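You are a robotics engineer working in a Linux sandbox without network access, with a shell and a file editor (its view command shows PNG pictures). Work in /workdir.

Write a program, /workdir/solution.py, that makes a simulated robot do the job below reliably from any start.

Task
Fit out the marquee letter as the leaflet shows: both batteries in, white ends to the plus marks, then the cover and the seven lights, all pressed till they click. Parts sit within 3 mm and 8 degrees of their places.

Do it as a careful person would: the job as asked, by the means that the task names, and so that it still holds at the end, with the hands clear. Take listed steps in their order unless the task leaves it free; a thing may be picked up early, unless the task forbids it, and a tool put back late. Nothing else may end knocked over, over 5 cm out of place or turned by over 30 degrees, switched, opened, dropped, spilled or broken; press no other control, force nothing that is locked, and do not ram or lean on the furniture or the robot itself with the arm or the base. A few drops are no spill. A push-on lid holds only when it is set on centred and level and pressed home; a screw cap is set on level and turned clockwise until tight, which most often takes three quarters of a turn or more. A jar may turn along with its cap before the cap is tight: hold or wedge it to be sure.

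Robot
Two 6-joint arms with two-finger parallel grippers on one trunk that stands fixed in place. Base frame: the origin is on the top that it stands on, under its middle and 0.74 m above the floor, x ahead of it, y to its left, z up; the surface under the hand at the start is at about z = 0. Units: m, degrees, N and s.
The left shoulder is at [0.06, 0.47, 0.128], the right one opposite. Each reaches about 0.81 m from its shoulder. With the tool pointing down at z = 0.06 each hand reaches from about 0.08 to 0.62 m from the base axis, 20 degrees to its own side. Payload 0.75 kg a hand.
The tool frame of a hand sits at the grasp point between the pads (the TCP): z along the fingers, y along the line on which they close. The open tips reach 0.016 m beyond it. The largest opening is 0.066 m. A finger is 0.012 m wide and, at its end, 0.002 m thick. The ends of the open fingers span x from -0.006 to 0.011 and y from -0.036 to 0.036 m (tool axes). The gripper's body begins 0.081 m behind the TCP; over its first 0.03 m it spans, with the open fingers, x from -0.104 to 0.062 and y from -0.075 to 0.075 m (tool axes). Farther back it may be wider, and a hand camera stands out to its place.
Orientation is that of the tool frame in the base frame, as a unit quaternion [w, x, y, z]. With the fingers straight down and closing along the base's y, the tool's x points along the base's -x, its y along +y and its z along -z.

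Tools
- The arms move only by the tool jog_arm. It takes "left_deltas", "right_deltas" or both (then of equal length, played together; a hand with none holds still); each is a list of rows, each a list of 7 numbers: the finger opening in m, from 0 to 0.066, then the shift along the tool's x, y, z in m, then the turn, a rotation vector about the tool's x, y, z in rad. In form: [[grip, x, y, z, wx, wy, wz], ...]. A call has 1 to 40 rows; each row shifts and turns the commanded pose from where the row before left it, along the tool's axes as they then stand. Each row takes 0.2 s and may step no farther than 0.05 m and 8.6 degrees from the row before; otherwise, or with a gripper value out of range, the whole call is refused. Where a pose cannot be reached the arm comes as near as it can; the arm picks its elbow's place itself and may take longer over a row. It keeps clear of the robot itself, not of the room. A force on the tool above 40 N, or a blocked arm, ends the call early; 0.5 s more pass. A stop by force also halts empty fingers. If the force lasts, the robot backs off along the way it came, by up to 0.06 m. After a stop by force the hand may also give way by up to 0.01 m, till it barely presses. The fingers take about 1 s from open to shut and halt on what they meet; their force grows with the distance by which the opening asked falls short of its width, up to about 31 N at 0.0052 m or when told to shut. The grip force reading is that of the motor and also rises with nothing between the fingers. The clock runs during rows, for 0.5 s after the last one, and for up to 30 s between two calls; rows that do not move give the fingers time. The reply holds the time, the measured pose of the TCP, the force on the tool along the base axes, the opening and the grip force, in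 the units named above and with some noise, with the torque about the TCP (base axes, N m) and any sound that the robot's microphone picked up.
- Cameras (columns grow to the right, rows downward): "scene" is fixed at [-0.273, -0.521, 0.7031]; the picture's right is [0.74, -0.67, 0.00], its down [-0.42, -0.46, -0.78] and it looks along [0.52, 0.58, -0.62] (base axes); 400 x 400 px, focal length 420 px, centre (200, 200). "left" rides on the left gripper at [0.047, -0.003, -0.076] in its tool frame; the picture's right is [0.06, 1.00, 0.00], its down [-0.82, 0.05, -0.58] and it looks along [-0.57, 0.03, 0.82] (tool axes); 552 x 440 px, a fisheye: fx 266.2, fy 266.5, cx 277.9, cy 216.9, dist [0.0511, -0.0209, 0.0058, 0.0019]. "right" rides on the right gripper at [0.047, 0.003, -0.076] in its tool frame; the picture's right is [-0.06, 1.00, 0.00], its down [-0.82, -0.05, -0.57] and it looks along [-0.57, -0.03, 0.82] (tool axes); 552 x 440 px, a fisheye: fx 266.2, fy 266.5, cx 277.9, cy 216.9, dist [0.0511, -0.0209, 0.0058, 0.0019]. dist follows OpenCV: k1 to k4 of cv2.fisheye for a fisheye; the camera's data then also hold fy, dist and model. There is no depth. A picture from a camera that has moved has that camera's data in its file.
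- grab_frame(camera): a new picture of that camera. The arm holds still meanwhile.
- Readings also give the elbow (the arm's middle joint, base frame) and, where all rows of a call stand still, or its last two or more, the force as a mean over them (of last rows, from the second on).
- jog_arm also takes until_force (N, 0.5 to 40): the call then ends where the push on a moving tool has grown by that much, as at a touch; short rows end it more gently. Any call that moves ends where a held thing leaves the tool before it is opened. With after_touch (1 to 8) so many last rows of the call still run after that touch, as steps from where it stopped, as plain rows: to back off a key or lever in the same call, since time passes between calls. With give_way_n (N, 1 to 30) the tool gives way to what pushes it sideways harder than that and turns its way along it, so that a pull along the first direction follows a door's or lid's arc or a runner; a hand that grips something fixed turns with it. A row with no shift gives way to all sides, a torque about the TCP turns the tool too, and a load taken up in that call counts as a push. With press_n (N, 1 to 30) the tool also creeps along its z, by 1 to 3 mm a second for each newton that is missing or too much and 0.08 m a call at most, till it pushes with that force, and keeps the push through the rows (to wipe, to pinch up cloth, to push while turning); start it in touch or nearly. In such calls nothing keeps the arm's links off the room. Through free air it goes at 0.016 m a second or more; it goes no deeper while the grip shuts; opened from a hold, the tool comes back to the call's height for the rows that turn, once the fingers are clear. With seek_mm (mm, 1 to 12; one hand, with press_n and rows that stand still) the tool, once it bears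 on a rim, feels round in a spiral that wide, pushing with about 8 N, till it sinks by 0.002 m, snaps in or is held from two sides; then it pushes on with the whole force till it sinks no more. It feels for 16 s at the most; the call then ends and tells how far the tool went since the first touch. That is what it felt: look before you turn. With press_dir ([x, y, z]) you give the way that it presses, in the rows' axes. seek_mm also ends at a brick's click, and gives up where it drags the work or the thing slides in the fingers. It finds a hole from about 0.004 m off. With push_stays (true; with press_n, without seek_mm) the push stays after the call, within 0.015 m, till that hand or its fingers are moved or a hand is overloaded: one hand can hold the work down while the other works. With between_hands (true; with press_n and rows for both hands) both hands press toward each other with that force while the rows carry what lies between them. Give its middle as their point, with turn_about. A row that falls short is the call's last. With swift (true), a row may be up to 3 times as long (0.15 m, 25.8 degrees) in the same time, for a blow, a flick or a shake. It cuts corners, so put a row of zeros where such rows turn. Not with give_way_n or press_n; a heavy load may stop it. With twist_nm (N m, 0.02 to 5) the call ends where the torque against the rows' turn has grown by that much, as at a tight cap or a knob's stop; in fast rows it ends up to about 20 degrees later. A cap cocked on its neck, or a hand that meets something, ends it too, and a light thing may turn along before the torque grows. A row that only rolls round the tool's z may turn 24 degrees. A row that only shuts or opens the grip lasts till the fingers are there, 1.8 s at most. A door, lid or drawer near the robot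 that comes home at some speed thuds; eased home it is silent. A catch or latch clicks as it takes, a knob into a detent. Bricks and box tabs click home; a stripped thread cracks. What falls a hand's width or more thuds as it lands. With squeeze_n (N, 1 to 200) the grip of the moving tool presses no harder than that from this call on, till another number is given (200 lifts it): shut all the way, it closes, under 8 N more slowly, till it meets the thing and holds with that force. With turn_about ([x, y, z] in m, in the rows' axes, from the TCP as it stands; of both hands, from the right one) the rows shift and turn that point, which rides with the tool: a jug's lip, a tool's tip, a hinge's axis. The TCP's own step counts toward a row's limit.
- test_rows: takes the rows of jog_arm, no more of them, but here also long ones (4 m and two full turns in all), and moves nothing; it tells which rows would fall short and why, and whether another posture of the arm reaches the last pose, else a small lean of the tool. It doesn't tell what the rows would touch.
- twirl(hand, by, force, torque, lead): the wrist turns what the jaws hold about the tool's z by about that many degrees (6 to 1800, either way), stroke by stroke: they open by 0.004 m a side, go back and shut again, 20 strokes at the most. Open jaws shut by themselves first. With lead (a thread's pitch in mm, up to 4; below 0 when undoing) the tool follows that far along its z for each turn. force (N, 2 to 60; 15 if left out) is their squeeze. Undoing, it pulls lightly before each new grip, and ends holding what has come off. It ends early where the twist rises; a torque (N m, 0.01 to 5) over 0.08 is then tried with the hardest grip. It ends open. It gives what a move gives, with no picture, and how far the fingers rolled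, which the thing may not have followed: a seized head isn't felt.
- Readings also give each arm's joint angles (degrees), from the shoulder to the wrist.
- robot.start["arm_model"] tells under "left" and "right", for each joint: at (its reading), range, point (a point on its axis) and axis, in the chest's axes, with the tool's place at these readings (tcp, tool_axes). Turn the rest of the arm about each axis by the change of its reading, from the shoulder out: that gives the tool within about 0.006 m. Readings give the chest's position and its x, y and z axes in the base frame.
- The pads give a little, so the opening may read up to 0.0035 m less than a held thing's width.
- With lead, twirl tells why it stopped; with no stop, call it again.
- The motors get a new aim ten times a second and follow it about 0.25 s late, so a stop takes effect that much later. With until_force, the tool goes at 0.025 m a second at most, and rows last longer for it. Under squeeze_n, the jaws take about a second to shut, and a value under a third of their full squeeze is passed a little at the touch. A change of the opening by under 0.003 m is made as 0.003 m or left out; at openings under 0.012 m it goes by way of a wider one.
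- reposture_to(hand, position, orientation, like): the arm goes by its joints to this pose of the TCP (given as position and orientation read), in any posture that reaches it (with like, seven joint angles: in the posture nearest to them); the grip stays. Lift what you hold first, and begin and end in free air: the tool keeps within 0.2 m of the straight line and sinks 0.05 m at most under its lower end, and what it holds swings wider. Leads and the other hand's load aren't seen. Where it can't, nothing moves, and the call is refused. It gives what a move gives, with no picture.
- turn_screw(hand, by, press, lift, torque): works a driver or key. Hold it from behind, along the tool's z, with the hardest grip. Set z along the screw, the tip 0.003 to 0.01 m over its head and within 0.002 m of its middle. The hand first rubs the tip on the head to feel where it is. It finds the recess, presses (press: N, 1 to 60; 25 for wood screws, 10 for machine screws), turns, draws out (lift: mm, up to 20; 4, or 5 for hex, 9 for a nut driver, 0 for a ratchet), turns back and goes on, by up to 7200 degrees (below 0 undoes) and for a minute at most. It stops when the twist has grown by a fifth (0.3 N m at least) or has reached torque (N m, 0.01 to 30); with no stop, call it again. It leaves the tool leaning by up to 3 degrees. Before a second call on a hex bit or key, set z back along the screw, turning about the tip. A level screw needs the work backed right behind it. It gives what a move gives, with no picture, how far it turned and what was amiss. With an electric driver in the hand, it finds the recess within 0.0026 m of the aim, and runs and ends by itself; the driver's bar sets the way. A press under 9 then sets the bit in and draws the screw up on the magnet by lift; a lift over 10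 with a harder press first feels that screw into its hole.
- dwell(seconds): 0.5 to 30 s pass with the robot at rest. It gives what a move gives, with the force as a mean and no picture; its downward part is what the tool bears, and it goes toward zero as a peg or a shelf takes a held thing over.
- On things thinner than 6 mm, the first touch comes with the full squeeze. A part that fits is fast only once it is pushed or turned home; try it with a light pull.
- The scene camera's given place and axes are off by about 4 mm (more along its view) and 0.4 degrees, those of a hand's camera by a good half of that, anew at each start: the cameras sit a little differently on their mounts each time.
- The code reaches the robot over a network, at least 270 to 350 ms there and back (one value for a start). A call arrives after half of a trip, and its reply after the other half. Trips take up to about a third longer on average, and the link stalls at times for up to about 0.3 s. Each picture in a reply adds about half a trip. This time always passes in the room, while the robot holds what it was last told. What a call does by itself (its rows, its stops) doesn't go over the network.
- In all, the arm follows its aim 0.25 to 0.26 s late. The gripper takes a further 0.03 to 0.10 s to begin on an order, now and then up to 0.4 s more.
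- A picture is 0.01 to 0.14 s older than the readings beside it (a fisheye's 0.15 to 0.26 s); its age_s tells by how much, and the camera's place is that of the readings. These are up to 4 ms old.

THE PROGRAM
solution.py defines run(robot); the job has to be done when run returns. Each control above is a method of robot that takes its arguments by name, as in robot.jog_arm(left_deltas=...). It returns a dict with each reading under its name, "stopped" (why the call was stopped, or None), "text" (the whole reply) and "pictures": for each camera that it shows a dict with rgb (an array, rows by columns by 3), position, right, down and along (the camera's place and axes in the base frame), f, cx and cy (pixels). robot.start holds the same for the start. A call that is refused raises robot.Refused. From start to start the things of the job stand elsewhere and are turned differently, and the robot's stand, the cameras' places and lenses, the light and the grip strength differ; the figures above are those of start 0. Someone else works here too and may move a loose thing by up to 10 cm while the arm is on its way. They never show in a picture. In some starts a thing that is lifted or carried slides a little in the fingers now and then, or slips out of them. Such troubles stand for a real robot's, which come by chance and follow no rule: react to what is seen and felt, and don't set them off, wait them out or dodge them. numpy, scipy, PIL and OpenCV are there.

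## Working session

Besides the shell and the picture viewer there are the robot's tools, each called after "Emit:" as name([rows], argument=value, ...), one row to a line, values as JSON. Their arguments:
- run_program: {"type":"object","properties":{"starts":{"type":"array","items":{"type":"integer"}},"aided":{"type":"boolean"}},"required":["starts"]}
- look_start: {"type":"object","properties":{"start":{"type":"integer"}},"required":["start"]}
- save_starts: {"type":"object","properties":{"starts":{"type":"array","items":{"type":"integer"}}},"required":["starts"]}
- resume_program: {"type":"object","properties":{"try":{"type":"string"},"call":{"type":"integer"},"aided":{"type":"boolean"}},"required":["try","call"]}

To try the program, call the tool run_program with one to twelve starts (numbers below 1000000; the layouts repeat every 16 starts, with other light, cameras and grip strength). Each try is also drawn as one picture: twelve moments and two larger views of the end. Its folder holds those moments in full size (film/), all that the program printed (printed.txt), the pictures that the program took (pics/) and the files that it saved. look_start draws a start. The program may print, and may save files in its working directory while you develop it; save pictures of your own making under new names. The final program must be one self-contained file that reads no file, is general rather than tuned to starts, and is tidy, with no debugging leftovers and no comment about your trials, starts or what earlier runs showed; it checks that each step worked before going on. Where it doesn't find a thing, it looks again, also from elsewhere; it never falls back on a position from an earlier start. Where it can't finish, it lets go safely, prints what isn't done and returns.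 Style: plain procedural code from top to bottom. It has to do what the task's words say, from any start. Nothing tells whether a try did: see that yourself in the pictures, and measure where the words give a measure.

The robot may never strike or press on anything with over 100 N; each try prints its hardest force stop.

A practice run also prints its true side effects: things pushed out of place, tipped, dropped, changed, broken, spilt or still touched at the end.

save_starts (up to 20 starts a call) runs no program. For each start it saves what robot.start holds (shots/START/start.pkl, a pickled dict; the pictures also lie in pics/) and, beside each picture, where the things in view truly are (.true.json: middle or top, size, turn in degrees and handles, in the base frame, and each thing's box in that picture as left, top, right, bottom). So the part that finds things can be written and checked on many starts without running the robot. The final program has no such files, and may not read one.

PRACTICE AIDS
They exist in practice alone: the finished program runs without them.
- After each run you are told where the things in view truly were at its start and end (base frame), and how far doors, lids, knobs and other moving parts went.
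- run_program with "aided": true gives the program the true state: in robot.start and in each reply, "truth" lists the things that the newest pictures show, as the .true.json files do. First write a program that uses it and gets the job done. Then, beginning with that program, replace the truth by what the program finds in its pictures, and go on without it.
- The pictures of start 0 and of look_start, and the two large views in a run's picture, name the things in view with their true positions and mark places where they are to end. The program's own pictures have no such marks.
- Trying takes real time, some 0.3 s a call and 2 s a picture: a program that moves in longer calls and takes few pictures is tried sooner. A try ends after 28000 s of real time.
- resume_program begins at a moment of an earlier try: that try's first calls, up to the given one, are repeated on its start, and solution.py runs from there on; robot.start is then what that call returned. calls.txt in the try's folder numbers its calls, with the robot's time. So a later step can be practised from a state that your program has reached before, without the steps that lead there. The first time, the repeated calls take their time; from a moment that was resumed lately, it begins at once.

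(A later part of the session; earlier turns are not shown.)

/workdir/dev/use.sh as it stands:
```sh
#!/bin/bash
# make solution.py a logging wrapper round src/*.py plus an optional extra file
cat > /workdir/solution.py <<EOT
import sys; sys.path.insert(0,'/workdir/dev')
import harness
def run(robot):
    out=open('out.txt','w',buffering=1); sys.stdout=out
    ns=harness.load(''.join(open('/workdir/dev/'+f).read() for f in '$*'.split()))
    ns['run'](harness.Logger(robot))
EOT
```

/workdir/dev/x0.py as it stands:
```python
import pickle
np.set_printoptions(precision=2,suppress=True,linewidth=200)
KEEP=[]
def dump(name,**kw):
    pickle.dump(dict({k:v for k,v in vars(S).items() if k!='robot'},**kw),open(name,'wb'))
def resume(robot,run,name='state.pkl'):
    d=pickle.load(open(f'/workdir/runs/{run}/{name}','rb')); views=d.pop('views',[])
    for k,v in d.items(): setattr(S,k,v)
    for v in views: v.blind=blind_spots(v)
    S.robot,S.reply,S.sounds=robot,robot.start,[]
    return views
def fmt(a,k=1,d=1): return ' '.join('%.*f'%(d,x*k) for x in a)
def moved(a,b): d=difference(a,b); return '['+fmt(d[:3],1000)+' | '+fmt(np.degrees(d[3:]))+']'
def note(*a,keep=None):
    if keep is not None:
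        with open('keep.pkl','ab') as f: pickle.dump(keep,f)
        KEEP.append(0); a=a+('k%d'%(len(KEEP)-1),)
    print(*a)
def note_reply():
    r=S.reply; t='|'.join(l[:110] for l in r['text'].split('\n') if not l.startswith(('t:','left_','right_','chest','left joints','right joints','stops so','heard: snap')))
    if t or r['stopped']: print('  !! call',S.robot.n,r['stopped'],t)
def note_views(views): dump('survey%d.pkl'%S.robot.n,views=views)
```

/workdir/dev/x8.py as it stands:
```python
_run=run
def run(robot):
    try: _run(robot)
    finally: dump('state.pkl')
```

```bash
cd /workdir && cat src/00_head.py src/10_base.py
```

```text
"""Fit out the marquee letter: two batteries, their cover and seven lights, each pressed till it snaps.

The hand cameras first see the letter from many postures, which gives its place and the arms' errors.
Each part is then found by its colour and outline, gripped, measured in the fingers and pushed home.
"""
import re
from types import SimpleNamespace

import cv2
import numpy as np
from scipy.ndimage import gaussian_filter1d, map_coordinates
from scipy.spatial.transform import Rotation

rad = np.radians
norm = np.linalg.norm
X, Y, Z = np.eye(3)
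HANDS = ("left", "right")
LIGHTS = ("blue", "green", "yellow")
NAMES = {"battery": "battery", "cover": "cover", "blue": "blue light", "green": "green light", "yellow": "yellow light"}
S = SimpleNamespace()


class Trouble(Exception):
    """A step did not work; the caller may try it again."""


# ---------------------------------------------------------------- poses (4 x 4 matrices)

def turn(vector):
    return cv2.Rodrigues(np.asarray(vector, float))[0]


def turn_of(matrix):
    return Rotation.from_matrix(matrix[:3, :3]).as_rotvec()


def pose(position=(0, 0, 0), axes=np.eye(3)):
    result = np.eye(4)
    result[:3, :3], result[:3, 3] = axes, position
    return result


def inverse(frame):
    return pose(-frame[:3, :3].T @ frame[:3, 3], frame[:3, :3].T)


def place(frame, points):
    return np.asarray(points) @ frame[:3, :3].T + frame[:3, 3]


def shifted(frame, offset):
    return pose(frame[:3, 3] + offset, frame[:3, :3])


def nudged(frame, step):
    """The frame shifted by step[:3] and turned about its own origin by step[3:]."""
    return pose(frame[:3, 3] + step[:3], turn(step[3:]) @ frame[:3, :3])


def difference(goal, frame):
    return np.r_[goal[:3, 3] - frame[:3, 3], turn_of(goal[:3, :3] @ frame[:3, :3].T)]


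def unit(vector):
    return vector / (norm(vector, axis=-1, keepdims=True) + 1e-12)


def swing(start, end):
    """The least turn that takes one direction to another."""
    axis = np.cross(start, end)
    return turn(unit(axis) * np.arctan2(norm(axis), start @ end))


def downward(yaw, pitch=0.0, roll=0.0):
    """Tool axes with the fingers down, in degrees; a positive pitch lowers the camera's side."""
    return turn(Z * rad(yaw)) @ np.diag([-1.0, 1.0, -1.0]) @ turn(-Y * rad(pitch)) @ turn(X * rad(roll))


# ---------------------------------------------------------------- the arms' kinematics

UPPER_ARM, FOREARM, HAND_LENGTH, ELBOW_OFFSET = 0.3059, 0.3, 0.1998, rad(11.23)
JOINT_LOW = rad([-170, -98, 24, -135, 14, -168])
JOINT_HIGH = rad([170, 66, 172, 135, 120, 168])
JOINT_PLAY = rad([0.4, 0.7, 0.55, 0.05, 0.1, 0.05])
JOINT_STIFFNESS = np.array([45.0, 230.0, 200.0, 25.0, 35.0, 10.0])
CAMERA = np.array([0.047, 0.0, -0.076])
WIDEST = 0.066


def chain(hand, q):
    """The tool's pose, and a point and a direction for each joint's axis."""
    waist = turn(Z * q[0])
    shoulder = S.shoulder[hand]
    elbow = shoulder + waist @ turn(Y * (q[1] + ELBOW_OFFSET))[:, 2] * UPPER_ARM
    fore = waist @ turn(Y * (q[1] + q[2])) @ turn(Z * q[3])
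    wrist = elbow + fore[:, 2] * FOREARM
    axes = fore @ turn(Y * q[4]) @ turn(Z * q[5])
    points = np.array([shoulder, shoulder, elbow, wrist, wrist, wrist])
    directions = np.array([Z, waist[:, 1], waist[:, 1], fore[:, 2], fore[:, 1], axes[:, 2]])
    return pose(wrist + axes[:, 2] * HAND_LENGTH, axes), points, directions


def joints(hand, tool):
    """Joint angles for one tool pose or a stack of them; out of reach, the arm is stretched."""
    wrist = tool[..., :3, 3] - tool[..., :3, 2] * HAND_LENGTH - S.shoulder[hand]
    reach = np.clip(norm(wrist, axis=-1), 0.02, UPPER_ARM + FOREARM - 1e-6)
    waist = np.arctan2(wrist[..., 1], wrist[..., 0])
    lean = np.arctan2(np.hypot(wrist[..., 0], wrist[..., 1]), wrist[..., 2])
    upper = lean - np.arccos((UPPER_ARM ** 2 + reach ** 2 - FOREARM ** 2) / (2 * UPPER_ARM * reach))
    fore = lean + np.arccos((FOREARM ** 2 + reach ** 2 - UPPER_ARM ** 2) / (2 * FOREARM * reach))
    frame = Rotation.from_euler("ZY", np.stack([waist, fore], -1)).as_matrix()
    m = np.swapaxes(frame, -1, -2) @ tool[..., :3, :3]
    return np.stack([waist, upper - ELBOW_OFFSET, fore - upper + ELBOW_OFFSET,
                     np.arctan2(m[..., 1, 2], m[..., 0, 2]), np.arccos(np.clip(m[..., 2, 2], -1, 1)),
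                     np.arctan2(m[..., 2, 1], -m[..., 2, 0])], -1)


def joint_margin(q):
    return np.minimum(q - JOINT_LOW, JOINT_HIGH - q).min(-1)


def read_pose(hand):
    w, x, y, z = S.reply[hand + "_orientation"]
    return pose(S.reply[hand + "_position"], Rotation.from_quat([x, y, z, w]).as_matrix())


# ---------------------------------------------------------------- where the hands truly are
# Each arm has 19 errors: the shift and tilt of its foot, the zero of each joint, the sag of
# shoulder and elbow, and the shift and turn of its camera on the mount.

ARM_SPREAD = np.r_[[0.005] * 3, rad([0.7, 0.7, 1.5, 1.5, 1.5, 3, 3, 3, 0.4, 0.4]), [0.002] * 3, rad([0.25] * 3)]


def error_axes(hand, reading):
    """Point, direction and share of each turning error of the arm, from its foot outward."""
    _, points, directions = chain(hand, joints(hand, reading))
    levers = norm((reading[:3, 3] - reading[:3, 2] * 0.1 - points[1:3])[:, :2], axis=1) / 0.3 - 1
    foot = S.shoulder[hand]
    return [(3, foot, X, 1), (4, foot, Y, 1), (5, foot, Z, 1),
            (6, points[1], directions[1], 1), (11, points[1], directions[1], levers[0]),
            (7, points[2], directions[2], 1), (12, points[2], directions[2], levers[1]),
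            (8, points[3], directions[3], 1), (9, points[4], directions[4], 1), (10, points[5], directions[5], 1)]


def distortion(hand, reading):
    """The rigid motion that takes the hand from where it is read to where it is."""
    errors = S.errors[hand]
    motion = pose(errors[:3])
    for index, point, direction, share in error_axes(hand, reading):
        axes = turn(direction * errors[index] * share)
        motion = motion @ pose(point - axes @ point, axes)
    return motion


def true_pose(hand):
    reading = read_pose(hand)
    return distortion(hand, reading) @ reading


def reading_for(hand, goal):
    reading = goal
    for _ in range(4):
        reading = inverse(distortion(hand, reading)) @ goal
    return reading


def true_camera(view):
    errors = S.errors[view.hand]
    return distortion(view.hand, view.reading) @ view.read_camera @ pose(errors[13:16], turn(errors[16:]))


def true_tool(view):
    return distortion(view.hand, view.reading) @ view.reading


def calibrate():
    """Fit the letter's pose and both arms' errors to all the sightings of the letter."""
    count = len(ARM_SPREAD)
    spread = np.r_[1.0, 1.0, 1.0, ARM_SPREAD, ARM_SPREAD]
    for _ in range(4):
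        normal = np.diag(spread ** -2.0)
        pull = -normal @ np.r_[0, 0, 0, S.errors["left"], S.errors["right"]]
        for view in S.sightings:
            camera = true_camera(view)
            eye, first = camera[:3, 3], 3 + count * HANDS.index(view.hand)
            slopes = np.zeros((6, len(spread)))
            slopes[:2, :2] = -np.eye(2)
            slopes[:, 2] = -np.r_[np.cross(Z, eye - S.letter[:3, 3]), Z]
            slopes[:3, first:first + 3] = np.eye(3)
            for index, point, direction, share in error_axes(view.hand, view.reading):
                slopes[:, first + index] = np.r_[np.cross(direction, eye - point), direction] * share
            slopes[:3, first + 13:first + 16] = slopes[3:, first + 16:first + 19] = camera[:3, :3]
            miss = difference(S.letter @ view.seen_from, camera)
            weight = view.certainty / (1 + miss @ view.certainty @ miss / max(30.0, 3e4 / len(S.sightings) ** 3))
            normal += slopes.T @ weight @ slopes
            pull += slopes.T @ weight @ miss
        step = np.linalg.solve(normal, pull)
        S.letter = nudged(S.letter, np.r_[step[:2], 0, 0, 0, step[2]])
        S.errors = {"left": S.errors["left"] + step[3:3 + count], "right": S.errors["right"] + step[3 + count:]}


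# ---------------------------------------------------------------- moving

def other_hand(hand):
    return HANDS[hand == "left"]


def listen(reply):
    """Keep the sounds of parts that go home or come out again."""
    for line in reply["text"].splitlines():
        if line.startswith("heard"):
            S.sounds += re.findall("snap|pop", line)
    return reply


def jog(hand, steps, **options):
    rows = [[float(v) for v in (S.opening[hand], *step[:3, 3], *turn_of(step))] for step in steps]
    S.reply = listen(S.robot.jog_arm(**{hand + "_deltas": rows}, **options))
    note_reply()  #dev
    return S.reply["stopped"]


def check_grip(hand, stopped):
    """After a stop or a change in the fingers' opening, see whether they still hold their part."""
    part = S.held
    if part and part.hand == hand and (stopped or S.reply[hand + "_gripper_width"] < part.grip - 0.003):
        jog(hand, [np.eye(4)] * 4)
        part.grip = S.reply[hand + "_gripper_width"]
        if part.grip < 0.003:
            S.held = None
            raise Trouble("the %s slipped out of the fingers" % NAMES[part.kind])


def play(hand, readings, rest=2, **options):
    """Shift the hand's aim as from each reading to the next, then hold still for some rows; tells of a stop."""
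    for before, after in zip(readings, readings[1:]):
        S.slack[hand] = np.clip(S.slack[hand] + joints(hand, after) - joints(hand, before), -JOINT_PLAY, JOINT_PLAY)
    steps = [inverse(a) @ b for a, b in zip(readings, readings[1:])] + [np.eye(4)] * rest
    for first in range(0, len(steps), 40):
        stopped = jog(hand, steps[first:first + 40], **options)
        check_grip(hand, stopped)
        if stopped:
            return True
    return False


def straight(start, end, stride=0.015):
    step = difference(end, start)
    count = int(max(norm(step[:3]) / stride, norm(step[3:]) / 0.13)) + 1
    return [nudged(start, step * i / count) for i in range(count + 1)]


def steer(hand, start, end):
    """Shift the hand's aim as from one set of joint angles to another nearby."""
    return play(hand, straight(chain(hand, start)[0], chain(hand, end)[0]))


def through_play(hand, turns):
    """The angles by which the joints' aims must first cross their play before the joints turn this way."""
    return np.sign(turns) * np.maximum(0.8 * JOINT_PLAY - np.sign(turns) * S.slack[hand], 0) * (abs(turns) > rad(0.06))


def back_off(hand, away):
    """Leave in a straight line."""
    start = read_pose(hand)
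    path = straight(start, reading_for(hand, shifted(true_pose(hand), away)), 0.01)
    lead = through_play(hand, joints(hand, path[1]) - joints(hand, start))
    play(hand, straight(start, chain(hand, joints(hand, start) + lead)[0])
         + [chain(hand, joints(hand, frame) + lead)[0] for frame in path[1:]], rest=3)


def creep(hand, miss, tip):
    """Make good a small shift of a point of the tool and a small turn, sparing the joints that stick."""
    start, slack = joints(hand, read_pose(hand)), S.slack[hand]
    tool, points, directions = chain(hand, start)
    slopes = np.c_[np.cross(directions, place(tool, tip) - points), directions].T
    turns = np.linalg.solve(slopes, np.r_[0, 0, miss[2], 0, 0, 0])
    weighted = slopes.T / np.r_[0.0005, 0.0005, 0.001, rad([1, 1, 1])] ** 2
    turns += np.linalg.solve(weighted @ slopes + np.diag(rad([1, 1, 1, 3, 3, 3]) ** -2), weighted @ (miss - slopes @ turns))
    turns += through_play(hand, turns)
    if steer(hand, start, start + turns):
        raise Trouble("the %s hand met something" % hand)
    S.slack[hand] = np.clip(slack + turns - (joints(hand, read_pose(hand)) - start), -JOINT_PLAY, JOINT_PLAY)


def approach(hand, goal, away, tip=np.zeros(3)):
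    """Bring a point of the tool to where the goal has it, in ever shorter steps; gives what is left to go."""
    for step, share in enumerate((0.75, 0.5, 0.3, 0.16, 0.07) + (0,) * 10):
        tool = true_pose(hand)
        left = place(goal, tip) - place(tool, tip)
        if step > 5 and norm(left * [1, 1, 0.5]) < 0.0009 + 0.0001 * max(0, step - 9):
            break
        creep(hand, np.r_[left + away * share, difference(goal, tool)[3:]], tip)
    left = place(goal, tip) - place(true_pose(hand), tip)
    note('approach', step, fmt(-left, 1000), 'a%.1f' % np.degrees(norm(difference(goal, true_pose(hand))[3:])))  #dev
    return left


def springs(hand):
    """How far each joint's aim must lead for each newton of downward push, and the hand's stiffness that way."""
    tool, points, directions = chain(hand, joints(hand, read_pose(hand)))
    torques = -np.cross(directions, tool[:3, 3] - points)[:, 2]
    return torques / JOINT_STIFFNESS, 1 / (torques ** 2 / JOINT_STIFFNESS).sum()


def push_down(hand, depth):
    """Push straight down by about this depth, harder step by step, till it snaps or jams; then stop pushing."""
    sounds, step, start = len(S.sounds), 0.0025, read_pose(hand)
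    aim, wanted, force, gone = joints(hand, start), 0.0, 0.0, 0.0
    aim -= through_play(hand, joints(hand, shifted(start, -Z * step)) - aim)
    trace = []  #dev
    while "snap" not in S.sounds[sounds:] and force < (22 if gone > 0.3 * depth else 9) and gone < depth + 0.005:
        lead, stiffness = springs(hand)
        force, wanted = max(0.0, wanted - gone) * stiffness, wanted + step
        last, aim = aim, joints(hand, shifted(start, -Z * (gone + step))) + lead * force
        if steer(hand, last, aim):
            raise Trouble("the %s hand was stopped in a push" % hand)
        gone = start[2, 3] - read_pose(hand)[2, 3]
        trace.append('%.1f:%.0f' % ((depth - gone) * 1000, S.reply[hand + '_contact_force'][2]))  #dev
    note('push', ' '.join(trace), 'side', fmt((read_pose(hand) - start)[:2, 3], 1000), S.sounds[sounds:])  #dev
    steer(hand, aim, joints(hand, shifted(start, -Z * gone)) - springs(hand)[0])


def set_fingers(hand, opening):
    S.opening[hand] = opening
    play(hand, [], rest=4)
    return S.reply[hand + "_gripper_width"]
```

```bash
cd /workdir && cat src/70_handle.py src/80_run.py
```

```text
# ---------------------------------------------------------------- handling a part

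def without(parts, part):
    return [other for other in parts if other is not part]


def see_in_hand(part, twist=0.012):
    """Measure how the held part, which may have twisted by that much, sits in the fingers.

    Gives the picture and how well the part's outline fits.
    """
    view = look(part.hand)
    shots = [(view, inverse(true_tool(view)) @ true_camera(view))]
    frame, quality = fit_part(part.kind, part.in_hand, shots, np.r_[0.0015, 0.001, 0.0015, 0.04, twist, 0.04], shaded=True)
    note('in hand %.2f' % quality, moved(frame, part.in_hand), keep=(view, shots[0][1], part.kind, frame, part.in_hand, S.robot.truth, S.letter))  #dev
    if quality < 0.75:
        guesses = [nudged(part.in_hand, np.array([x, 0, z, 0, angle, 0])) for angle in (0, 0.25, -0.25)
                   for x, z in ((0, 0), (0.004, 0), (-0.004, 0), (0, 0.004))]
        slid = max((fit_part(part.kind, guess, shots, np.r_[0.003, 0.001, 0.003, 0.04, 0.2, 0.04], shaded=True)
                    for guess in guesses), key=lambda fit: fit[1])
        if slid[1] > quality + 0.15:
            frame, quality = slid
            note('SLID %.2f' % quality, moved(frame, part.in_hand))  #dev
    if quality > 0.4:
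        part.in_hand = frame
    return view, quality


def see_lying(hand, part, shift, yaw):
    """Fit a part anew that may have shifted and swung by that much; gives how well its outline fits."""
    view = look(hand)
    frame, quality = fit_part(part.kind, part.frame, [(view, true_camera(view))], np.r_[[shift] * 3, 0.015, 0.015, yaw], shaded=True)
    note('refit %.2f' % quality, moved(frame, part.frame), keep=(view, true_camera(view), part.kind, frame))  #dev
    part.frame = frame
    return quality


def take(grasp):
    """Check that the part is still there, grip it, lift it and see how it sits in the fingers."""
    hand, part, name = grasp.hand, grasp.part, NAMES[grasp.part.kind]
    hold, away = inverse(part.frame) @ grasp.tool, -grasp.tool[:3, 2] * 0.05
    S.tried.append(grasp.tool)
    park(other_hand(hand))
    S.opening[hand] = grasp.opening
    travel(hand, shifted(grasp.tool, away))
    if see_lying(hand, part, 0.0012, 0.05) < 0.45:
        raise Trouble("the %s is not where it was seen" % name)
    if norm(approach(hand, part.frame @ hold, away * 0.8)) > 0.004:
        back_off(hand, away)
        raise Trouble("the fingers did not get round the %s" % name)
    part.hand, part.in_hand = hand, inverse(true_pose(hand)) @ part.frame
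    part.grip = set_fingers(hand, 0.0)
    note('grip %.1f' % (part.grip * 1000))  #dev
    if not -0.0045 < part.grip - width_of(part.kind, grasp.in_hand) < 0.003:
        set_fingers(hand, grasp.opening)
        back_off(hand, away)
        raise Trouble("the fingers missed the %s" % name)
    part.in_hand[1, 3] = grasp.in_hand[1, 3]
    S.held, S.parts = part, without(S.parts, part)
    back_off(hand, Z * 0.05)
    if see_in_hand(part)[1] < 0.4:
        raise Trouble("the %s cannot be made out in the fingers" % name)


def release(spare):
    """Open the fingers a little and draw them away from the part."""
    part, S.held = S.held, None
    tool = true_pose(part.hand)
    part.frame = tool @ part.in_hand
    S.parts.append(part)
    set_fingers(part.hand, width_of(part.kind, part.in_hand) + spare)
    back_off(part.hand, -tool[:3, 2] * 0.05)


def lay_down(target):
    """Lay the held part on the board, so that it can be taken for the target in a better way."""
    part = S.held
    tool = plan_rest(part, target)
    if tool is None:
        raise Trouble("there is no room to lay the %s down" % NAMES[part.kind])
    travel(part.hand, shifted(tool, Z * 0.035))
    approach(part.hand, tool, Z * 0.03)
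    release(0.008)
    if see_lying(part.hand, part, 0.002, 0.15) < 0.6:
        raise Trouble("the %s did not stay where it was laid" % NAMES[part.kind])


def let_go(target):
    """Put the held part down in any case: on a free place if there is one, else on what is below it."""
    try:
        lay_down(target)
    except Trouble as trouble:
        print(trouble)
    if S.held:
        hand = S.held.hand
        balls = part_balls(S.held.kind, true_pose(hand) @ S.held.in_hand)
        height = min(ball[2] - ball[3] - ground(ball[:3]) for ball in balls)
        play(hand, straight(read_pose(hand), shifted(read_pose(hand), -Z * max(height, 0)), 0.005), until_force=12)
        release(0.008)


def misfit(kind, frame, target):
    """How far a part is beside its place, how far above it, and by what angle it is turned from it."""
    offset = frame[:3, 3] - target[:3, 3]
    angle = np.arccos(np.clip(frame[:3, 2] @ target[:3, 2], -1, 1))
    if kind == "cover":
        angle = max(angle, np.arccos(min(1.0, abs(frame[:3, 0] @ target[:3, 0]))))
    return norm(offset[:2]), offset[2], angle


def is_started(part, target):
    """Whether the part lies in the mouth of its place, so that a push from above takes it home."""
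    beside, above, angle = misfit(part.kind, part.frame, target)
    if part.kind == "cover":
        return beside < 0.0025 and above < 0.003 and angle < rad(3.5)
    return beside < 0.003 and above < 0.007 and angle < rad(12)


def looks_seated(job, views):
    """Whether the pictures show the job's part in its place."""
    target = S.letter @ job.spot
    shots = best_shots(views, target[:3, 3], 3, 0.004)
    if not shots:
        return False
    frame, quality = fit_part(job.kind, target, shots, np.repeat((0.002, 0.05), 3), shaded=True)
    beside, above, angle = misfit(job.kind, frame, target)
    note('seated %.2f' % quality, fmt((beside, above), 1000), '%.0f' % np.degrees(angle), keep=(*shots[0], job.kind, frame))  #dev
    return quality > 0.35 and beside < 0.004 and above < 0.003 and angle < rad(8)


def place_seen(view, spot):
    """Where a part's place is, by this picture if it shows the letter well enough."""
    if sight_letter(view, true_camera(view), (7, 4, 3, 2)):
        seen = true_camera(view) @ inverse(S.sightings[-1].seen_from) @ spot
        note('local', moved(seen, S.letter @ spot))  #dev
        return pose(seen[:3, 3], (S.letter @ spot)[:3, :3])
    note('no sighting')  #dev
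    return S.letter @ spot


def push_in(hand, kind, tool, target):
    """Bring the part's lowest point to just above its place and, if it gets there, push."""
    gap = {"battery": 0.0075, "cover": 0.007}.get(kind, 0.011)
    tip = place(inverse(tool) @ target, Z * STEM_END * (kind in LIGHTS))
    left = approach(hand, shifted(tool, Z * gap), Z * (0.035 - gap), tip)
    if norm(left[:2]) < 0.003:
        push_down(hand, gap - left[2])


def has_snapped():
    return S.sounds[-1:] == ["snap"]


def set_in(spot):
    """Set the held part in its place and push it till it snaps; if it only gets started, leave it there.

    What the camera judges least well is the distance, so further tries go a little nearer and farther.
    """
    part, hand = S.held, S.held.hand
    for farther in (0.0, 0.0, 0.002, -0.002):
        tool = way_to_put(hand, part, part.in_hand, S.letter @ spot)[1]
        if tool is None:
            break
        # From a little to the side, the cover hides the box, which is as dark as itself.
        travel(hand, shifted(tool, Z * 0.037 + tool[:3, 0] * 0.018 * (part.kind == "cover")))
        view, quality = see_in_hand(part)
        target = place_seen(view, spot)
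        tool = way_to_put(hand, part, part.in_hand, target, alike(tools_for(part.kind, target, part.in_hand), tool))[1]
        note('put', None if tool is None else fmt(np.degrees(joints(hand, tool)), 1, 0) + ' z ' + fmt(tool[:3, 2], 1, 2))  #dev
        if tool is None or quality < 0.4:
            continue
        offset = unit((tool[:3, :3] @ -CAMERA) * [1, 1, 0]) * farther
        push_in(hand, part.kind, shifted(tool, offset), shifted(target, offset))
        if not has_snapped():
            see_in_hand(part, 0.05)
        part.frame = true_pose(hand) @ part.in_hand
        if has_snapped() or is_started(part, target):
            release(0.003)
            return
        back_off(hand, Z * 0.03)
    lay_down(S.letter @ spot)


def press_home(job):
    """Push the part in the job's place home with the fingertips; tells whether they came to rest on it."""
    kind, part = job.kind, SimpleNamespace(frame=S.letter @ job.spot)
    opening, depth = 0.006, 0.016 + {"battery": 0.0063, "cover": HANDLE_TOP}.get(kind, 0.01)
    axes = {"battery": [swing(Z, X), swing(Z, -X)], "cover": [UPRIGHT]}.get(kind, [np.eye(3)])
    tools = np.concatenate([tools_for(kind, part.frame, pose([0.0015, 0, depth], turn(Y * rad(pitch)) @ turned))
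                            for turned in axes for pitch in (0, -10, 10)])
    ways = {hand: best_tool(hand, tools, strain(hand, tools, True) + 100 * (1 + tools[:, 2, 2]), opening, room_rods(part), -0.001)
            for hand in HANDS}
    hand = min(HANDS, key=lambda side: ways[side][0])
    tool = ways[hand][1]
    if tool is None:
        raise Trouble("no hand can press on the %s" % NAMES[kind])
    note('===== press', hand, 'call', S.robot.n)  #dev
    park(other_hand(hand))
    S.opening[hand] = opening
    travel(hand, shifted(tool, Z * 0.045))
    target = place_seen(look(hand), job.spot)
    tool = shifted(tool, (target - part.frame)[:3, 3])
    push_in(hand, kind, tool, target)
    rests = abs(true_pose(hand)[2, 3] - tool[2, 3]) < 0.004
    back_off(hand, Z * 0.05)
    return rests


# ---------------------------------------------------------------- the job

def list_jobs():
    """What goes where, in the leaflet's order; a spot is the part's frame in the letter's frame."""
    listed = [("battery", pose([BOX_X + x, 0, 0.048], swing(Z, -Y))) for x in (-0.012, 0.012)]
    listed.append(("cover", pose([BOX_X, 0, BOX_TOP + 0.003], turn(Z * np.pi / 2))))
    listed += [(kind, pose([x, y, SOCKET_TOP + COLLAR_END + 0.0009], UPRIGHT)) for kind, x, y in SOCKETS]
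    return [SimpleNamespace(kind=kind, spot=spot, done=False, sounds=[], presses=0) for kind, spot in listed]


def begin(robot):
    S.robot, S.reply, S.sounds, S.jobs = robot, robot.start, [], list_jobs()
    S.letter, S.sightings, S.calibrated = None, [], []
    S.parts, S.held, S.tried, S.surveys, S.surveyed = [], None, [], 0, False
    chest = pose(robot.start["chest position"], np.array(robot.start["chest axes"]).T)
    S.shoulder = {hand: place(chest, robot.start["arm_model"][hand]["point"][1]) for hand in HANDS}
    S.mount = {hand: inverse(read_pose(hand)) @ read_camera(robot.start["pictures"][hand]) for hand in HANDS}
    S.errors = {hand: np.zeros(len(ARM_SPREAD)) for hand in HANDS}
    S.opening = {hand: WIDEST for hand in HANDS}
    S.slack = {hand: np.zeros(6) for hand in HANDS}


def bring(job, parts, dearest):
    """Take the handiest part and set it in, or lay it down anew if it lies badly; gives the hand that did it."""
    target = S.letter @ job.spot
    direct = plan_grasp(parts, target, dearest)
    grasp = direct or plan_grasp(parts, None, np.inf)
    if grasp is None:
        raise Trouble("no %s can be gripped" % NAMES[job.kind])
    note('=====', job.kind, grasp.hand, 'cost %.1f' % grasp.cost, 'direct' if direct else 'RELAY', 'call', S.robot.n)  #dev
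    take(grasp)
    if direct:
        set_in(job.spot)
    else:
        lay_down(target)
    return grasp.hand


def try_job(job, dearest):
    """One try at a job: it is done once its part has snapped in and is seen or felt in its place."""
    target = S.letter @ job.spot
    parts = [part for part in S.parts if part.kind == job.kind]
    if has_snapped() or (job.presses < 2 and any(is_started(part, target) for part in parts)):
        job.presses += 1
        in_place = press_home(job)
        if has_snapped() and not in_place:
            S.sounds.clear()
            raise Trouble("the %s is not in its place" % NAMES[job.kind])
    elif parts:
        job.presses = 0
        hand = bring(job, parts, dearest)
        in_place = has_snapped() and looks_seated(job, [look(hand)])
    else:
        raise Trouble("no %s is to be seen" % NAMES[job.kind])
    job.done = in_place and has_snapped()
    if job.done:
        S.parts = [part for part in S.parts if norm(part.frame[:3, 3] - target[:3, 3]) > 0.012]
    elif S.sounds[-1:] == ["pop"] and job.presses == 0:
        raise Trouble("a part was heard to come loose")


def do_job(job):
    """Try till the job is done, looking the table over anew after any trouble."""
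    S.sounds = job.sounds
    for attempt in range(10):
        try:
            if not S.surveyed:
                survey()
            try_job(job, GOOD_COST + attempt)
        except Trouble as trouble:
            print(trouble)
            S.surveyed = False
            if S.held:
                let_go(S.letter @ job.spot)
        if job.done:
            return
    raise Trouble("the %s would not go in" % NAMES[job.kind])


def inspect():
    """Look at the finished letter; a part that is not seen in its place, or may have come loose, is not done."""
    park("left")
    S.opening["right"] = WIDEST
    views = look_at("right", place(S.letter, [(0.04, -0.04, FACE_TOP), (0.04, 0.04, FACE_TOP), (-0.06, 0, FACE_TOP)]), 0.2)
    loosened = any("pop" in job.sounds for job in S.jobs)
    for job in S.jobs:
        if job.kind != "battery" and (loosened or not looks_seated(job, views)):
            job.done = False


def finish():
    """Let go, take both hands clear and tell what is not done."""
    for hand in HANDS:
        try:
            if S.held:
                let_go(S.letter @ next(job.spot for job in S.jobs if not job.done))
            park(hand)
        except (Trouble, S.robot.Refused) as trouble:
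            print(trouble)
    missing = [NAMES[job.kind] for job in S.jobs if not job.done]
    print("not fitted: " + ", ".join(missing) if missing else "all parts are fitted")


def run(robot):
    begin(robot)
    try:
        for job in S.jobs:
            do_job(job)
        inspect()
        for job in S.jobs:
            if not job.done:
                do_job(job)
    except (Trouble, robot.Refused) as trouble:
        print(trouble)
    finish()
```

```bash
cd /workdir && dev/use.sh x0.py x8.py && cat dev/harness.py dev/sum.py
```

```text
"""Development harness: logs every call, or replays a log."""
import pickle, glob, time, sys, builtins, os, gzip
import numpy as np
def load(extra='', files=None):
    src=''.join(open(f).read() for f in (files or sorted(glob.glob('/workdir/src/[0-9]*.py'))))+'\n'+extra
    open('prog_src.py','w').write(src)
    ns={'__name__':'prog'}; exec(compile(src,os.path.abspath('prog_src.py'),'exec'),ns); return ns
class Logger:
    def __init__(s,robot):
        s._r=robot; s.start=robot.start; s.Refused=robot.Refused; s._f=open('log.pkl','wb'); s.n=0; s.truth=robot.start.get('truth'); s._w(('start',{},robot.start))
    def _w(s,e): pickle.dump(e,s._f); s._f.flush()
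    def __getattr__(s,name):
        def call(**kw):
            r=getattr(s._r,name)(**kw); s.n+=1; s._w((name,kw,r))
            if r.get('truth'): s.truth=r['truth']
            return r
        return call
def entries(run):
    f=open(glob.glob(f'/workdir/runs/{run}/log.pkl')[0],'rb'); out=[]
    while True:
        try: out.append(pickle.load(f))
        except EOFError: return out
class End(Exception): pass
class Replay:
    class Refused(Exception): pass
    def __init__(s,run): s.e=entries(run); s.start=s.e[0][2]; s.n=0; s.truth=s.start.get('truth')
    def __getattr__(s,name):
        def call(**kw):
            s.n+=1
            if s.n>=len(s.e) or s.e[s.n][0]!=name: raise End(f'call {s.n}: {name}')
            r=s.e[s.n][2]
            if r.get('truth'): s.truth=r['truth']
            return r
        return call
import sys,glob,re
for d in sorted(glob.glob('/workdir/runs/%s*'%sys.argv[1])):
    L=open(d+'/out.txt').read().split('\n'); line=[]
    for l in L:
        if l.startswith('====='): w=l.split(); line.append(' '+w[1][:3]+w[2][0].upper()+('(re)' if 'RELAY' in l else ''))
        elif l.startswith('push'): line.append('+' if 'snap' in l else '[x %s]'%l.split(' side')[0].split()[-1])
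        elif l.startswith('seated'):
            w=l.split()
            if float(w[1])<.45 or float(w[2])>3 or float(w[3])>2 or float(w[4])>6: line.append('(%s)'%l)
        elif l.startswith('approach'):
            w=l.split()
            if max(abs(float(x)) for x in w[2:5])>2: line.append('(%s)'%l)
        elif l.startswith('SLID'): line.append('~')
        elif l.startswith('survey'): line.append('{S%d}'%l.count('('))
        elif l.startswith('  !!'): line.append('{'+l[5:90]+'}')
        elif l.startswith(('the ','no ','there ','not ','all ','a part')) and not l.startswith('no sight'): line.append('<'+l+'>')
    p=open(d+'/printed.txt').read().strip().split('\n')
    print(d.split('/')[-1],''.join(line),p[-1][:150])
```

Emit:
run_program(starts=[48,49,50,51,52,53])

```text
start 48: the program ran to its end; ended at 942 s after 512 calls; force stops 0; side effects: none; picture: runs/022_start48/film.png
truly, at the start (base frame, m): purple battery middle [0.223, 0.185, 0.022], turned -90.0 degrees; purple battery middle [0.247, 0.244, 0.018], turned 170.0 degrees; battery cover middle [0.332, 0.213, 0.021], turned 61.0 degrees; yellow globe light middle [0.169, -0.155, 0.02], turned 167.0 degrees; yellow globe light middle [0.345, -0.119, 0.02], turned 72.0 degrees; yellow globe light middle [0.14, -0.205, 0.009], turned 127.0 degrees; yellow globe light middle [0.139, -0.279, 0.009], turned -144.0 degrees; green globe light middle [0.321, -0.222, 0.02], turned -3.0 degrees; green globe light middle [0.344, -0.291, 0.02], turned -33.0 degrees; blue globe light middle [0.279, -0.167, 0.032], turned -90.0 degrees; red marquee letter middle [0.292, 0.0, 0.034], turned -90.0 degrees; marquee work board middle [0.293, 0.0, 0.012], turned -90.0 degrees; marquee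 leaflet middle [0.555, 0.008, 0.133], turned -89.0 degrees
truly, at the end (base frame, m): battery cover middle [0.211, 0.0, 0.06], turned 90.0 degrees; yellow globe light middle [0.267, 0.053, 0.055], turned -113.0 degrees; yellow globe light middle [0.387, -0.053, 0.055], turned -114.0 degrees; yellow globe light middle [0.267, -0.053, 0.055], turned -103.0 degrees; yellow globe light middle [0.387, 0.053, 0.055], turned 166.0 degrees; green globe light middle [0.327, -0.053, 0.055], turned -143.0 degrees; green globe light middle [0.327, 0.053, 0.055], turned -125.0 degrees; blue globe light middle [0.327, 0.0, 0.055], turned -142.0 degrees

start 49: the program ran to its end; ended at 843 s after 439 calls; force stops 0; side effects: none; picture: runs/022_start49/film.png
truly, at the start (base frame, m): purple battery middle [0.288, 0.248, 0.018], turned 97.0 degrees; purple battery middle [0.287, 0.13, 0.018], turned -113.0 degrees; battery cover middle [0.358, 0.214, 0.021], turned 39.0 degrees; yellow globe light middle [0.315, -0.26, 0.02], turned 83.0 degrees; yellow globe light middle [0.319, -0.169, 0.02], turned -136.0 degrees; yellow globe light middle [0.235, -0.218, 0.032], turned -90.0 degrees; yellow globe light middle [0.132, -0.29, 0.009], turned 171.0 degrees; green globe light middle [0.367, -0.273, 0.02], turned 116.0 degrees; green globe light middle [0.182, -0.174, 0.02], turned 71.0 degrees; blue globe light middle [0.38, -0.124, 0.02], turned 46.0 degrees; red marquee letter middle [0.292, 0.0, 0.034], turned -90.0 degrees; marquee work board middle [0.293, 0.0, 0.012], turned -90.0 degrees; marquee leaflet middle [0.575, -0.084, 0.133], turned -93.0 degrees
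truly, at the end (base frame, m): battery cover middle [0.21, 0.0, 0.06], turned -90.0 degrees; yellow globe light middle [0.267, 0.053, 0.055], turned -154.0 degrees; yellow globe light middle [0.267, -0.052, 0.056], turned -85.0 degrees; yellow globe light middle [0.386, 0.054, 0.055], turned -12.0 degrees; yellow globe light middle [0.387, -0.052, 0.056], turned 178.0 degrees; green globe light middle [0.327, -0.052, 0.055], turned -105.0 degrees; green globe light middle [0.326, 0.053, 0.055], turned -95.0 degrees; blue globe light middle [0.326, 0.0, 0.055], turned -78.0 degrees

start 50: the program ran to its end; ended at 1154 s after 605 calls; force stops 0; side effects: none; picture: runs/022_start50/film.png
truly, at the start (base frame, m): purple battery middle [0.188, 0.187, 0.007], turned -100.0 degrees; purple battery middle [0.337, 0.087, 0.018], turned 68.0 degrees; battery cover middle [0.412, 0.108, 0.021], turned 31.0 degrees; yellow globe light middle [0.243, -0.151, 0.02], turned -86.0 degrees; yellow globe light middle [0.329, -0.251, 0.032], turned -90.0 degrees; yellow globe light middle [0.254, -0.253, 0.02], turned 142.0 degrees; yellow globe light middle [0.176, -0.298, 0.009], turned -141.0 degrees; green globe light middle [0.201, -0.179, 0.015], turned 164.0 degrees; green globe light middle [0.231, -0.227, 0.02], turned 7.0 degrees; blue globe light middle [0.366, -0.209, 0.02], turned 149.0 degrees; red marquee letter middle [0.342, -0.05, 0.034], turned -90.0 degrees; marquee work board middle [0.343, -0.05, 0.012], turned -90.0 degrees; marquee leaflet middle [0.617, -0.023, 0.133], turned -94.0 degrees
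truly, at the end (base frame, m): battery cover middle [0.26, -0.05, 0.06], turned 90.0 degrees; yellow globe light middle [0.316, -0.103, 0.056], turned -108.0 degrees; yellow globe light middle [0.436, 0.003, 0.055], turned 2.0 degrees; yellow globe light middle [0.437, -0.102, 0.055], turned -119.0 degrees; yellow globe light middle [0.316, 0.003, 0.055], turned -35.0 degrees; green globe light middle [0.377, -0.103, 0.055], turned -140.0 degrees; green globe light middle [0.376, 0.003, 0.055], turned -107.0 degrees; blue globe light middle [0.376, -0.05, 0.055], turned -115.0 degrees

start 51: the program ran to its end; ended at 973 s after 524 calls; force stops 0; side effects: none; picture: runs/022_start51/film.png
truly, at the start (base frame, m): purple battery middle [0.16, 0.246, 0.018], turned -112.0 degrees; purple battery middle [0.215, 0.218, 0.018], turned -157.0 degrees; battery cover middle [0.36, 0.192, 0.021], turned 158.0 degrees; yellow globe light middle [0.206, -0.187, 0.02], turned -139.0 degrees; yellow globe light middle [0.344, -0.223, 0.02], turned -107.0 degrees; yellow globe light middle [0.201, -0.226, 0.02], turned -17.0 degrees; yellow globe light middle [0.132, -0.256, 0.009], turned -168.0 degrees; green globe light middle [0.277, -0.287, 0.02], turned -66.0 degrees; green globe light middle [0.279, -0.235, 0.032], turned -90.0 degrees; blue globe light middle [0.278, -0.122, 0.02], turned 34.0 degrees; red marquee letter middle [0.292, 0.0, 0.034], turned -90.0 degrees; marquee work board middle [0.293, 0.0, 0.012], turned -90.0 degrees; marquee leaflet middle [0.556, 0.073, 0.133], turned -89.0 degrees
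truly, at the end (base frame, m): battery cover middle [0.211, 0.001, 0.06], turned 90.0 degrees; yellow globe light middle [0.266, -0.052, 0.056], turned -75.0 degrees; yellow globe light middle [0.386, -0.052, 0.055], turned -85.0 degrees; yellow globe light middle [0.386, 0.054, 0.055], turned -134.0 degrees; yellow globe light middle [0.267, 0.054, 0.055], turned -152.0 degrees; green globe light middle [0.327, -0.052, 0.055], turned -135.0 degrees; green globe light middle [0.327, 0.054, 0.055], turned 10.0 degrees; blue globe light middle [0.326, 0.001, 0.055], turned -116.0 degrees

start 52: the program ran to its end; ended at 620 s after 312 calls; force stops 0; side effects: none; picture: runs/022_start52/film.png
truly, at the start (base frame, m): purple battery middle [0.152, 0.274, 0.018], turned -166.0 degrees; purple battery middle [0.212, 0.281, 0.018], turned -80.0 degrees; battery cover middle [0.324, 0.207, 0.021], turned -16.0 degrees; yellow globe light middle [0.174, -0.074, 0.02], turned -101.0 degrees; yellow globe light middle [0.349, -0.089, 0.02], turned -91.0 degrees; yellow globe light middle [0.185, -0.168, 0.032], turned -90.0 degrees; yellow globe light middle [0.167, -0.277, 0.009], turned -68.0 degrees; green globe light middle [0.263, -0.188, 0.021], turned -160.0 degrees; green globe light middle [0.305, -0.261, 0.012], turned -53.0 degrees; blue globe light middle [0.308, -0.137, 0.02], turned -35.0 degrees; marquee leaflet middle [0.513, 0.049, 0.133], turned -92.0 degrees; red marquee letter middle [0.242, 0.05, 0.034], turned -90.0 degrees; marquee work board middle [0.243, 0.05, 0.012], turned -90.0 degrees
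truly, at the end (base frame, m): battery cover middle [0.159, 0.049, 0.06], turned -91.0 degrees; yellow globe light middle [0.174, -0.074, 0.02], turned -101.0 degrees; yellow globe light middle [0.349, -0.089, 0.02], turned -91.0 degrees; yellow globe light middle [0.321, 0.032, 0.02], turned 71.0 degrees; yellow globe light middle [0.167, -0.277, 0.009], turned -68.0 degrees; green globe light middle [0.276, 0.102, 0.055], turned -87.0 degrees; green globe light middle [0.276, -0.004, 0.055], turned 176.0 degrees; blue globe light middle [0.275, 0.049, 0.055], turned -105.0 degrees; red marquee letter middle [0.241, 0.049, 0.034], turned -90.0 degrees; marquee work board middle [0.243, 0.05, 0.012], turned -90.0 degrees; marquee leaflet middle [0.513, 0.049, 0.133], turned -92.0 degrees

start 53: the program ran to its end; ended at 949 s after 490 calls; force stops 1, the hardest at 41 N; side effects: none; picture: runs/022_start53/film.png
truly, at the start (base frame, m): purple battery middle [0.078, 0.177, 0.007], turned 90.0 degrees; purple battery middle [0.251, 0.192, 0.018], turned 43.0 degrees; battery cover middle [0.369, 0.112, 0.021], turned -136.0 degrees; yellow globe light middle [0.235, -0.2, 0.032], turned -90.0 degrees; yellow globe light middle [0.305, -0.168, 0.02], turned -155.0 degrees; yellow globe light middle [0.139, -0.237, 0.009], turned -178.0 degrees; yellow globe light middle [0.212, -0.401, 0.009], turned -32.0 degrees; green globe light middle [0.264, -0.335, 0.02], turned 95.0 degrees; green globe light middle [0.183, -0.22, 0.02], turned -91.0 degrees; blue globe light middle [0.374, -0.196, 0.02], turned -38.0 degrees; red marquee letter middle [0.292, -0.05, 0.034], turned -90.0 degrees; marquee work board middle [0.293, -0.05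, 0.012], turned -90.0 degrees; marquee leaflet middle [0.57, -0.015, 0.133], turned -86.0 degrees
truly, at the end (base frame, m): battery cover middle [0.211, -0.05, 0.06], turned 90.0 degrees; yellow globe light middle [0.387, 0.003, 0.056], turned -31.0 degrees; yellow globe light middle [0.387, -0.103, 0.056], turned -146.0 degrees; yellow globe light middle [0.267, -0.102, 0.056], turned 15.0 degrees; yellow globe light middle [0.267, 0.003, 0.055], turned -32.0 degrees; green globe light middle [0.327, 0.003, 0.055], turned -116.0 degrees; green globe light middle [0.327, -0.103, 0.055], turned -100.0 degrees; blue globe light middle [0.327, -0.05, 0.055], turned -136.0 degrees
```

```bash
cd /workdir && python dev/sum.py 022; tail -40 runs/022_start52/out.txt
```

```text
022_start48 {S10} batL+ batL+ covL<the fingers missed the cover>{S8} covL[x 2.1:31]~~[x 1.6:29] preL+ bluR+ greR+ greR+ yelR+ yelR+ yelR+ yelR+<all parts are fitted> 
022_start49 {S10} batL+ batL+ covL+ bluR+ greR+ greR~+ yelR+ yelR+ yelR+ yelR+<all parts are fitted> 
022_start50 {S10} batL~+ batL+ covL+ bluR+ greR[x 10.0:15]+(seated 0.34 1.1 1.0 0 k21) preR[x -1.3:30] greR(re) greR[x 8.4:19]+ yelR+ yelR+ yelR(re)~ yelR+<no yellow light can be gripped>{S1} yelR+<all parts are fitted> 
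022_start51 {S10} batL+ batL(re) batL+ covL+ bluR(re) bluR+ greR+ greR(re) greR+ yelR~+ yelR+ yelR(re) yelR+ yelR(re) yelR+<all parts are fitted> 
022_start52 {S10} batL+ batL+ covL+ bluR+ greR~+(seated 0.36 1.5 0.3 1 k19) greR(re) greR+ yelR~~<there is no room to lay the yellow light down><there is no room to lay the yellow light down>{call 309 stopped in row 4 (right hand): the force on the tool changed by as much as w}<no clear way for the right hand><no clear way for the right hand><no clear way for the right hand><no clear way for the right hand><no clear way for the right hand><no clear way for the right hand><no clear way for the right hand><no clear way for the right hand><no clear way for the right hand><the yellow light would not go in><no clear way for the right hand><not fitted: yellow light, yellow light, yellow light, yellow light> 
022_start53 {S10} batL+ batL+ covL+ bluR+ greR+ greR{call 240 stopped in row 3 (right hand): the force on the tool passed its limit at 41 }<the right hand met something>{S5} greR+ yelR+ yelR+ yelR+ yelR(re) yelR+<all parts are fitted> 
refit 0.93 [0.0 0.2 -0.2 | 0.0 0.1 -0.3] k23
approach 10 0.1 0.7 0.8 a0.1
grip 19.0
in hand 0.87 [-1.5 -0.1 -0.6 | -0.1 -0.1 0.1] k24
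in hand 0.90 [0.4 0.1 -0.8 | 0.2 0.2 -0.1] k25
local [-0.4 -0.2 -0.1 | -0.0 -0.0 -0.2]
put 74 18 108 -54 27 77 z 0.51 0.44 -0.74
approach 6 0.5 0.0 -0.1 a0.2
push 9.2:4 8.7:6 7.8:4 7.9:5 7.1:7 5.8:8 4.8:11 4.6:12 4.0:12 0.4:13 side -2.2 -0.6 ['snap']
seated 0.58 1.2 -0.1 2 k26
===== yellow right cost 0.3 direct call 292
refit 0.66 [0.4 -0.4 -0.4 | 0.2 0.2 -0.0] k27
approach 7 0.8 -0.3 0.5 a0.2
grip 19.2
in hand 0.76 [0.7 -0.1 -0.5 | 0.2 0.0 -0.1] k28
in hand 0.50 [0.6 0.1 -0.8 | -0.4 0.3 0.3] k29
SLID 0.67 [0.2 0.0 -0.3 | 1.5 -19.4 -0.6]
no sighting
put None
in hand 0.58 [-0.1 -0.1 0.3 | 0.6 0.0 -0.2] k30
SLID 0.90 [-0.0 -0.1 0.1 | 0.0 -13.4 0.0]
no sighting
put None
rest 336 inf
there is no room to lay the yellow light down
rest 336 inf
there is no room to lay the yellow light down
  !! call 309 stopped in row 4 (right hand): the force on the tool changed by as much as was asked; the commanded pose now lies on the row's line, as far along as the tool got stopped in row 4 (right hand): the force on the tool changed by as much as was asked; the commanded pose now l
no clear way for the right hand
no clear way for the right hand
no clear way for the right hand
no clear way for the right hand
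no clear way for the right hand
no clear way for the right hand
no clear way for the right hand
no clear way for the right hand
no clear way for the right hand
the yellow light would not go in
no clear way for the right hand
not fitted: yellow light, yellow light, yellow light, yellow light
```

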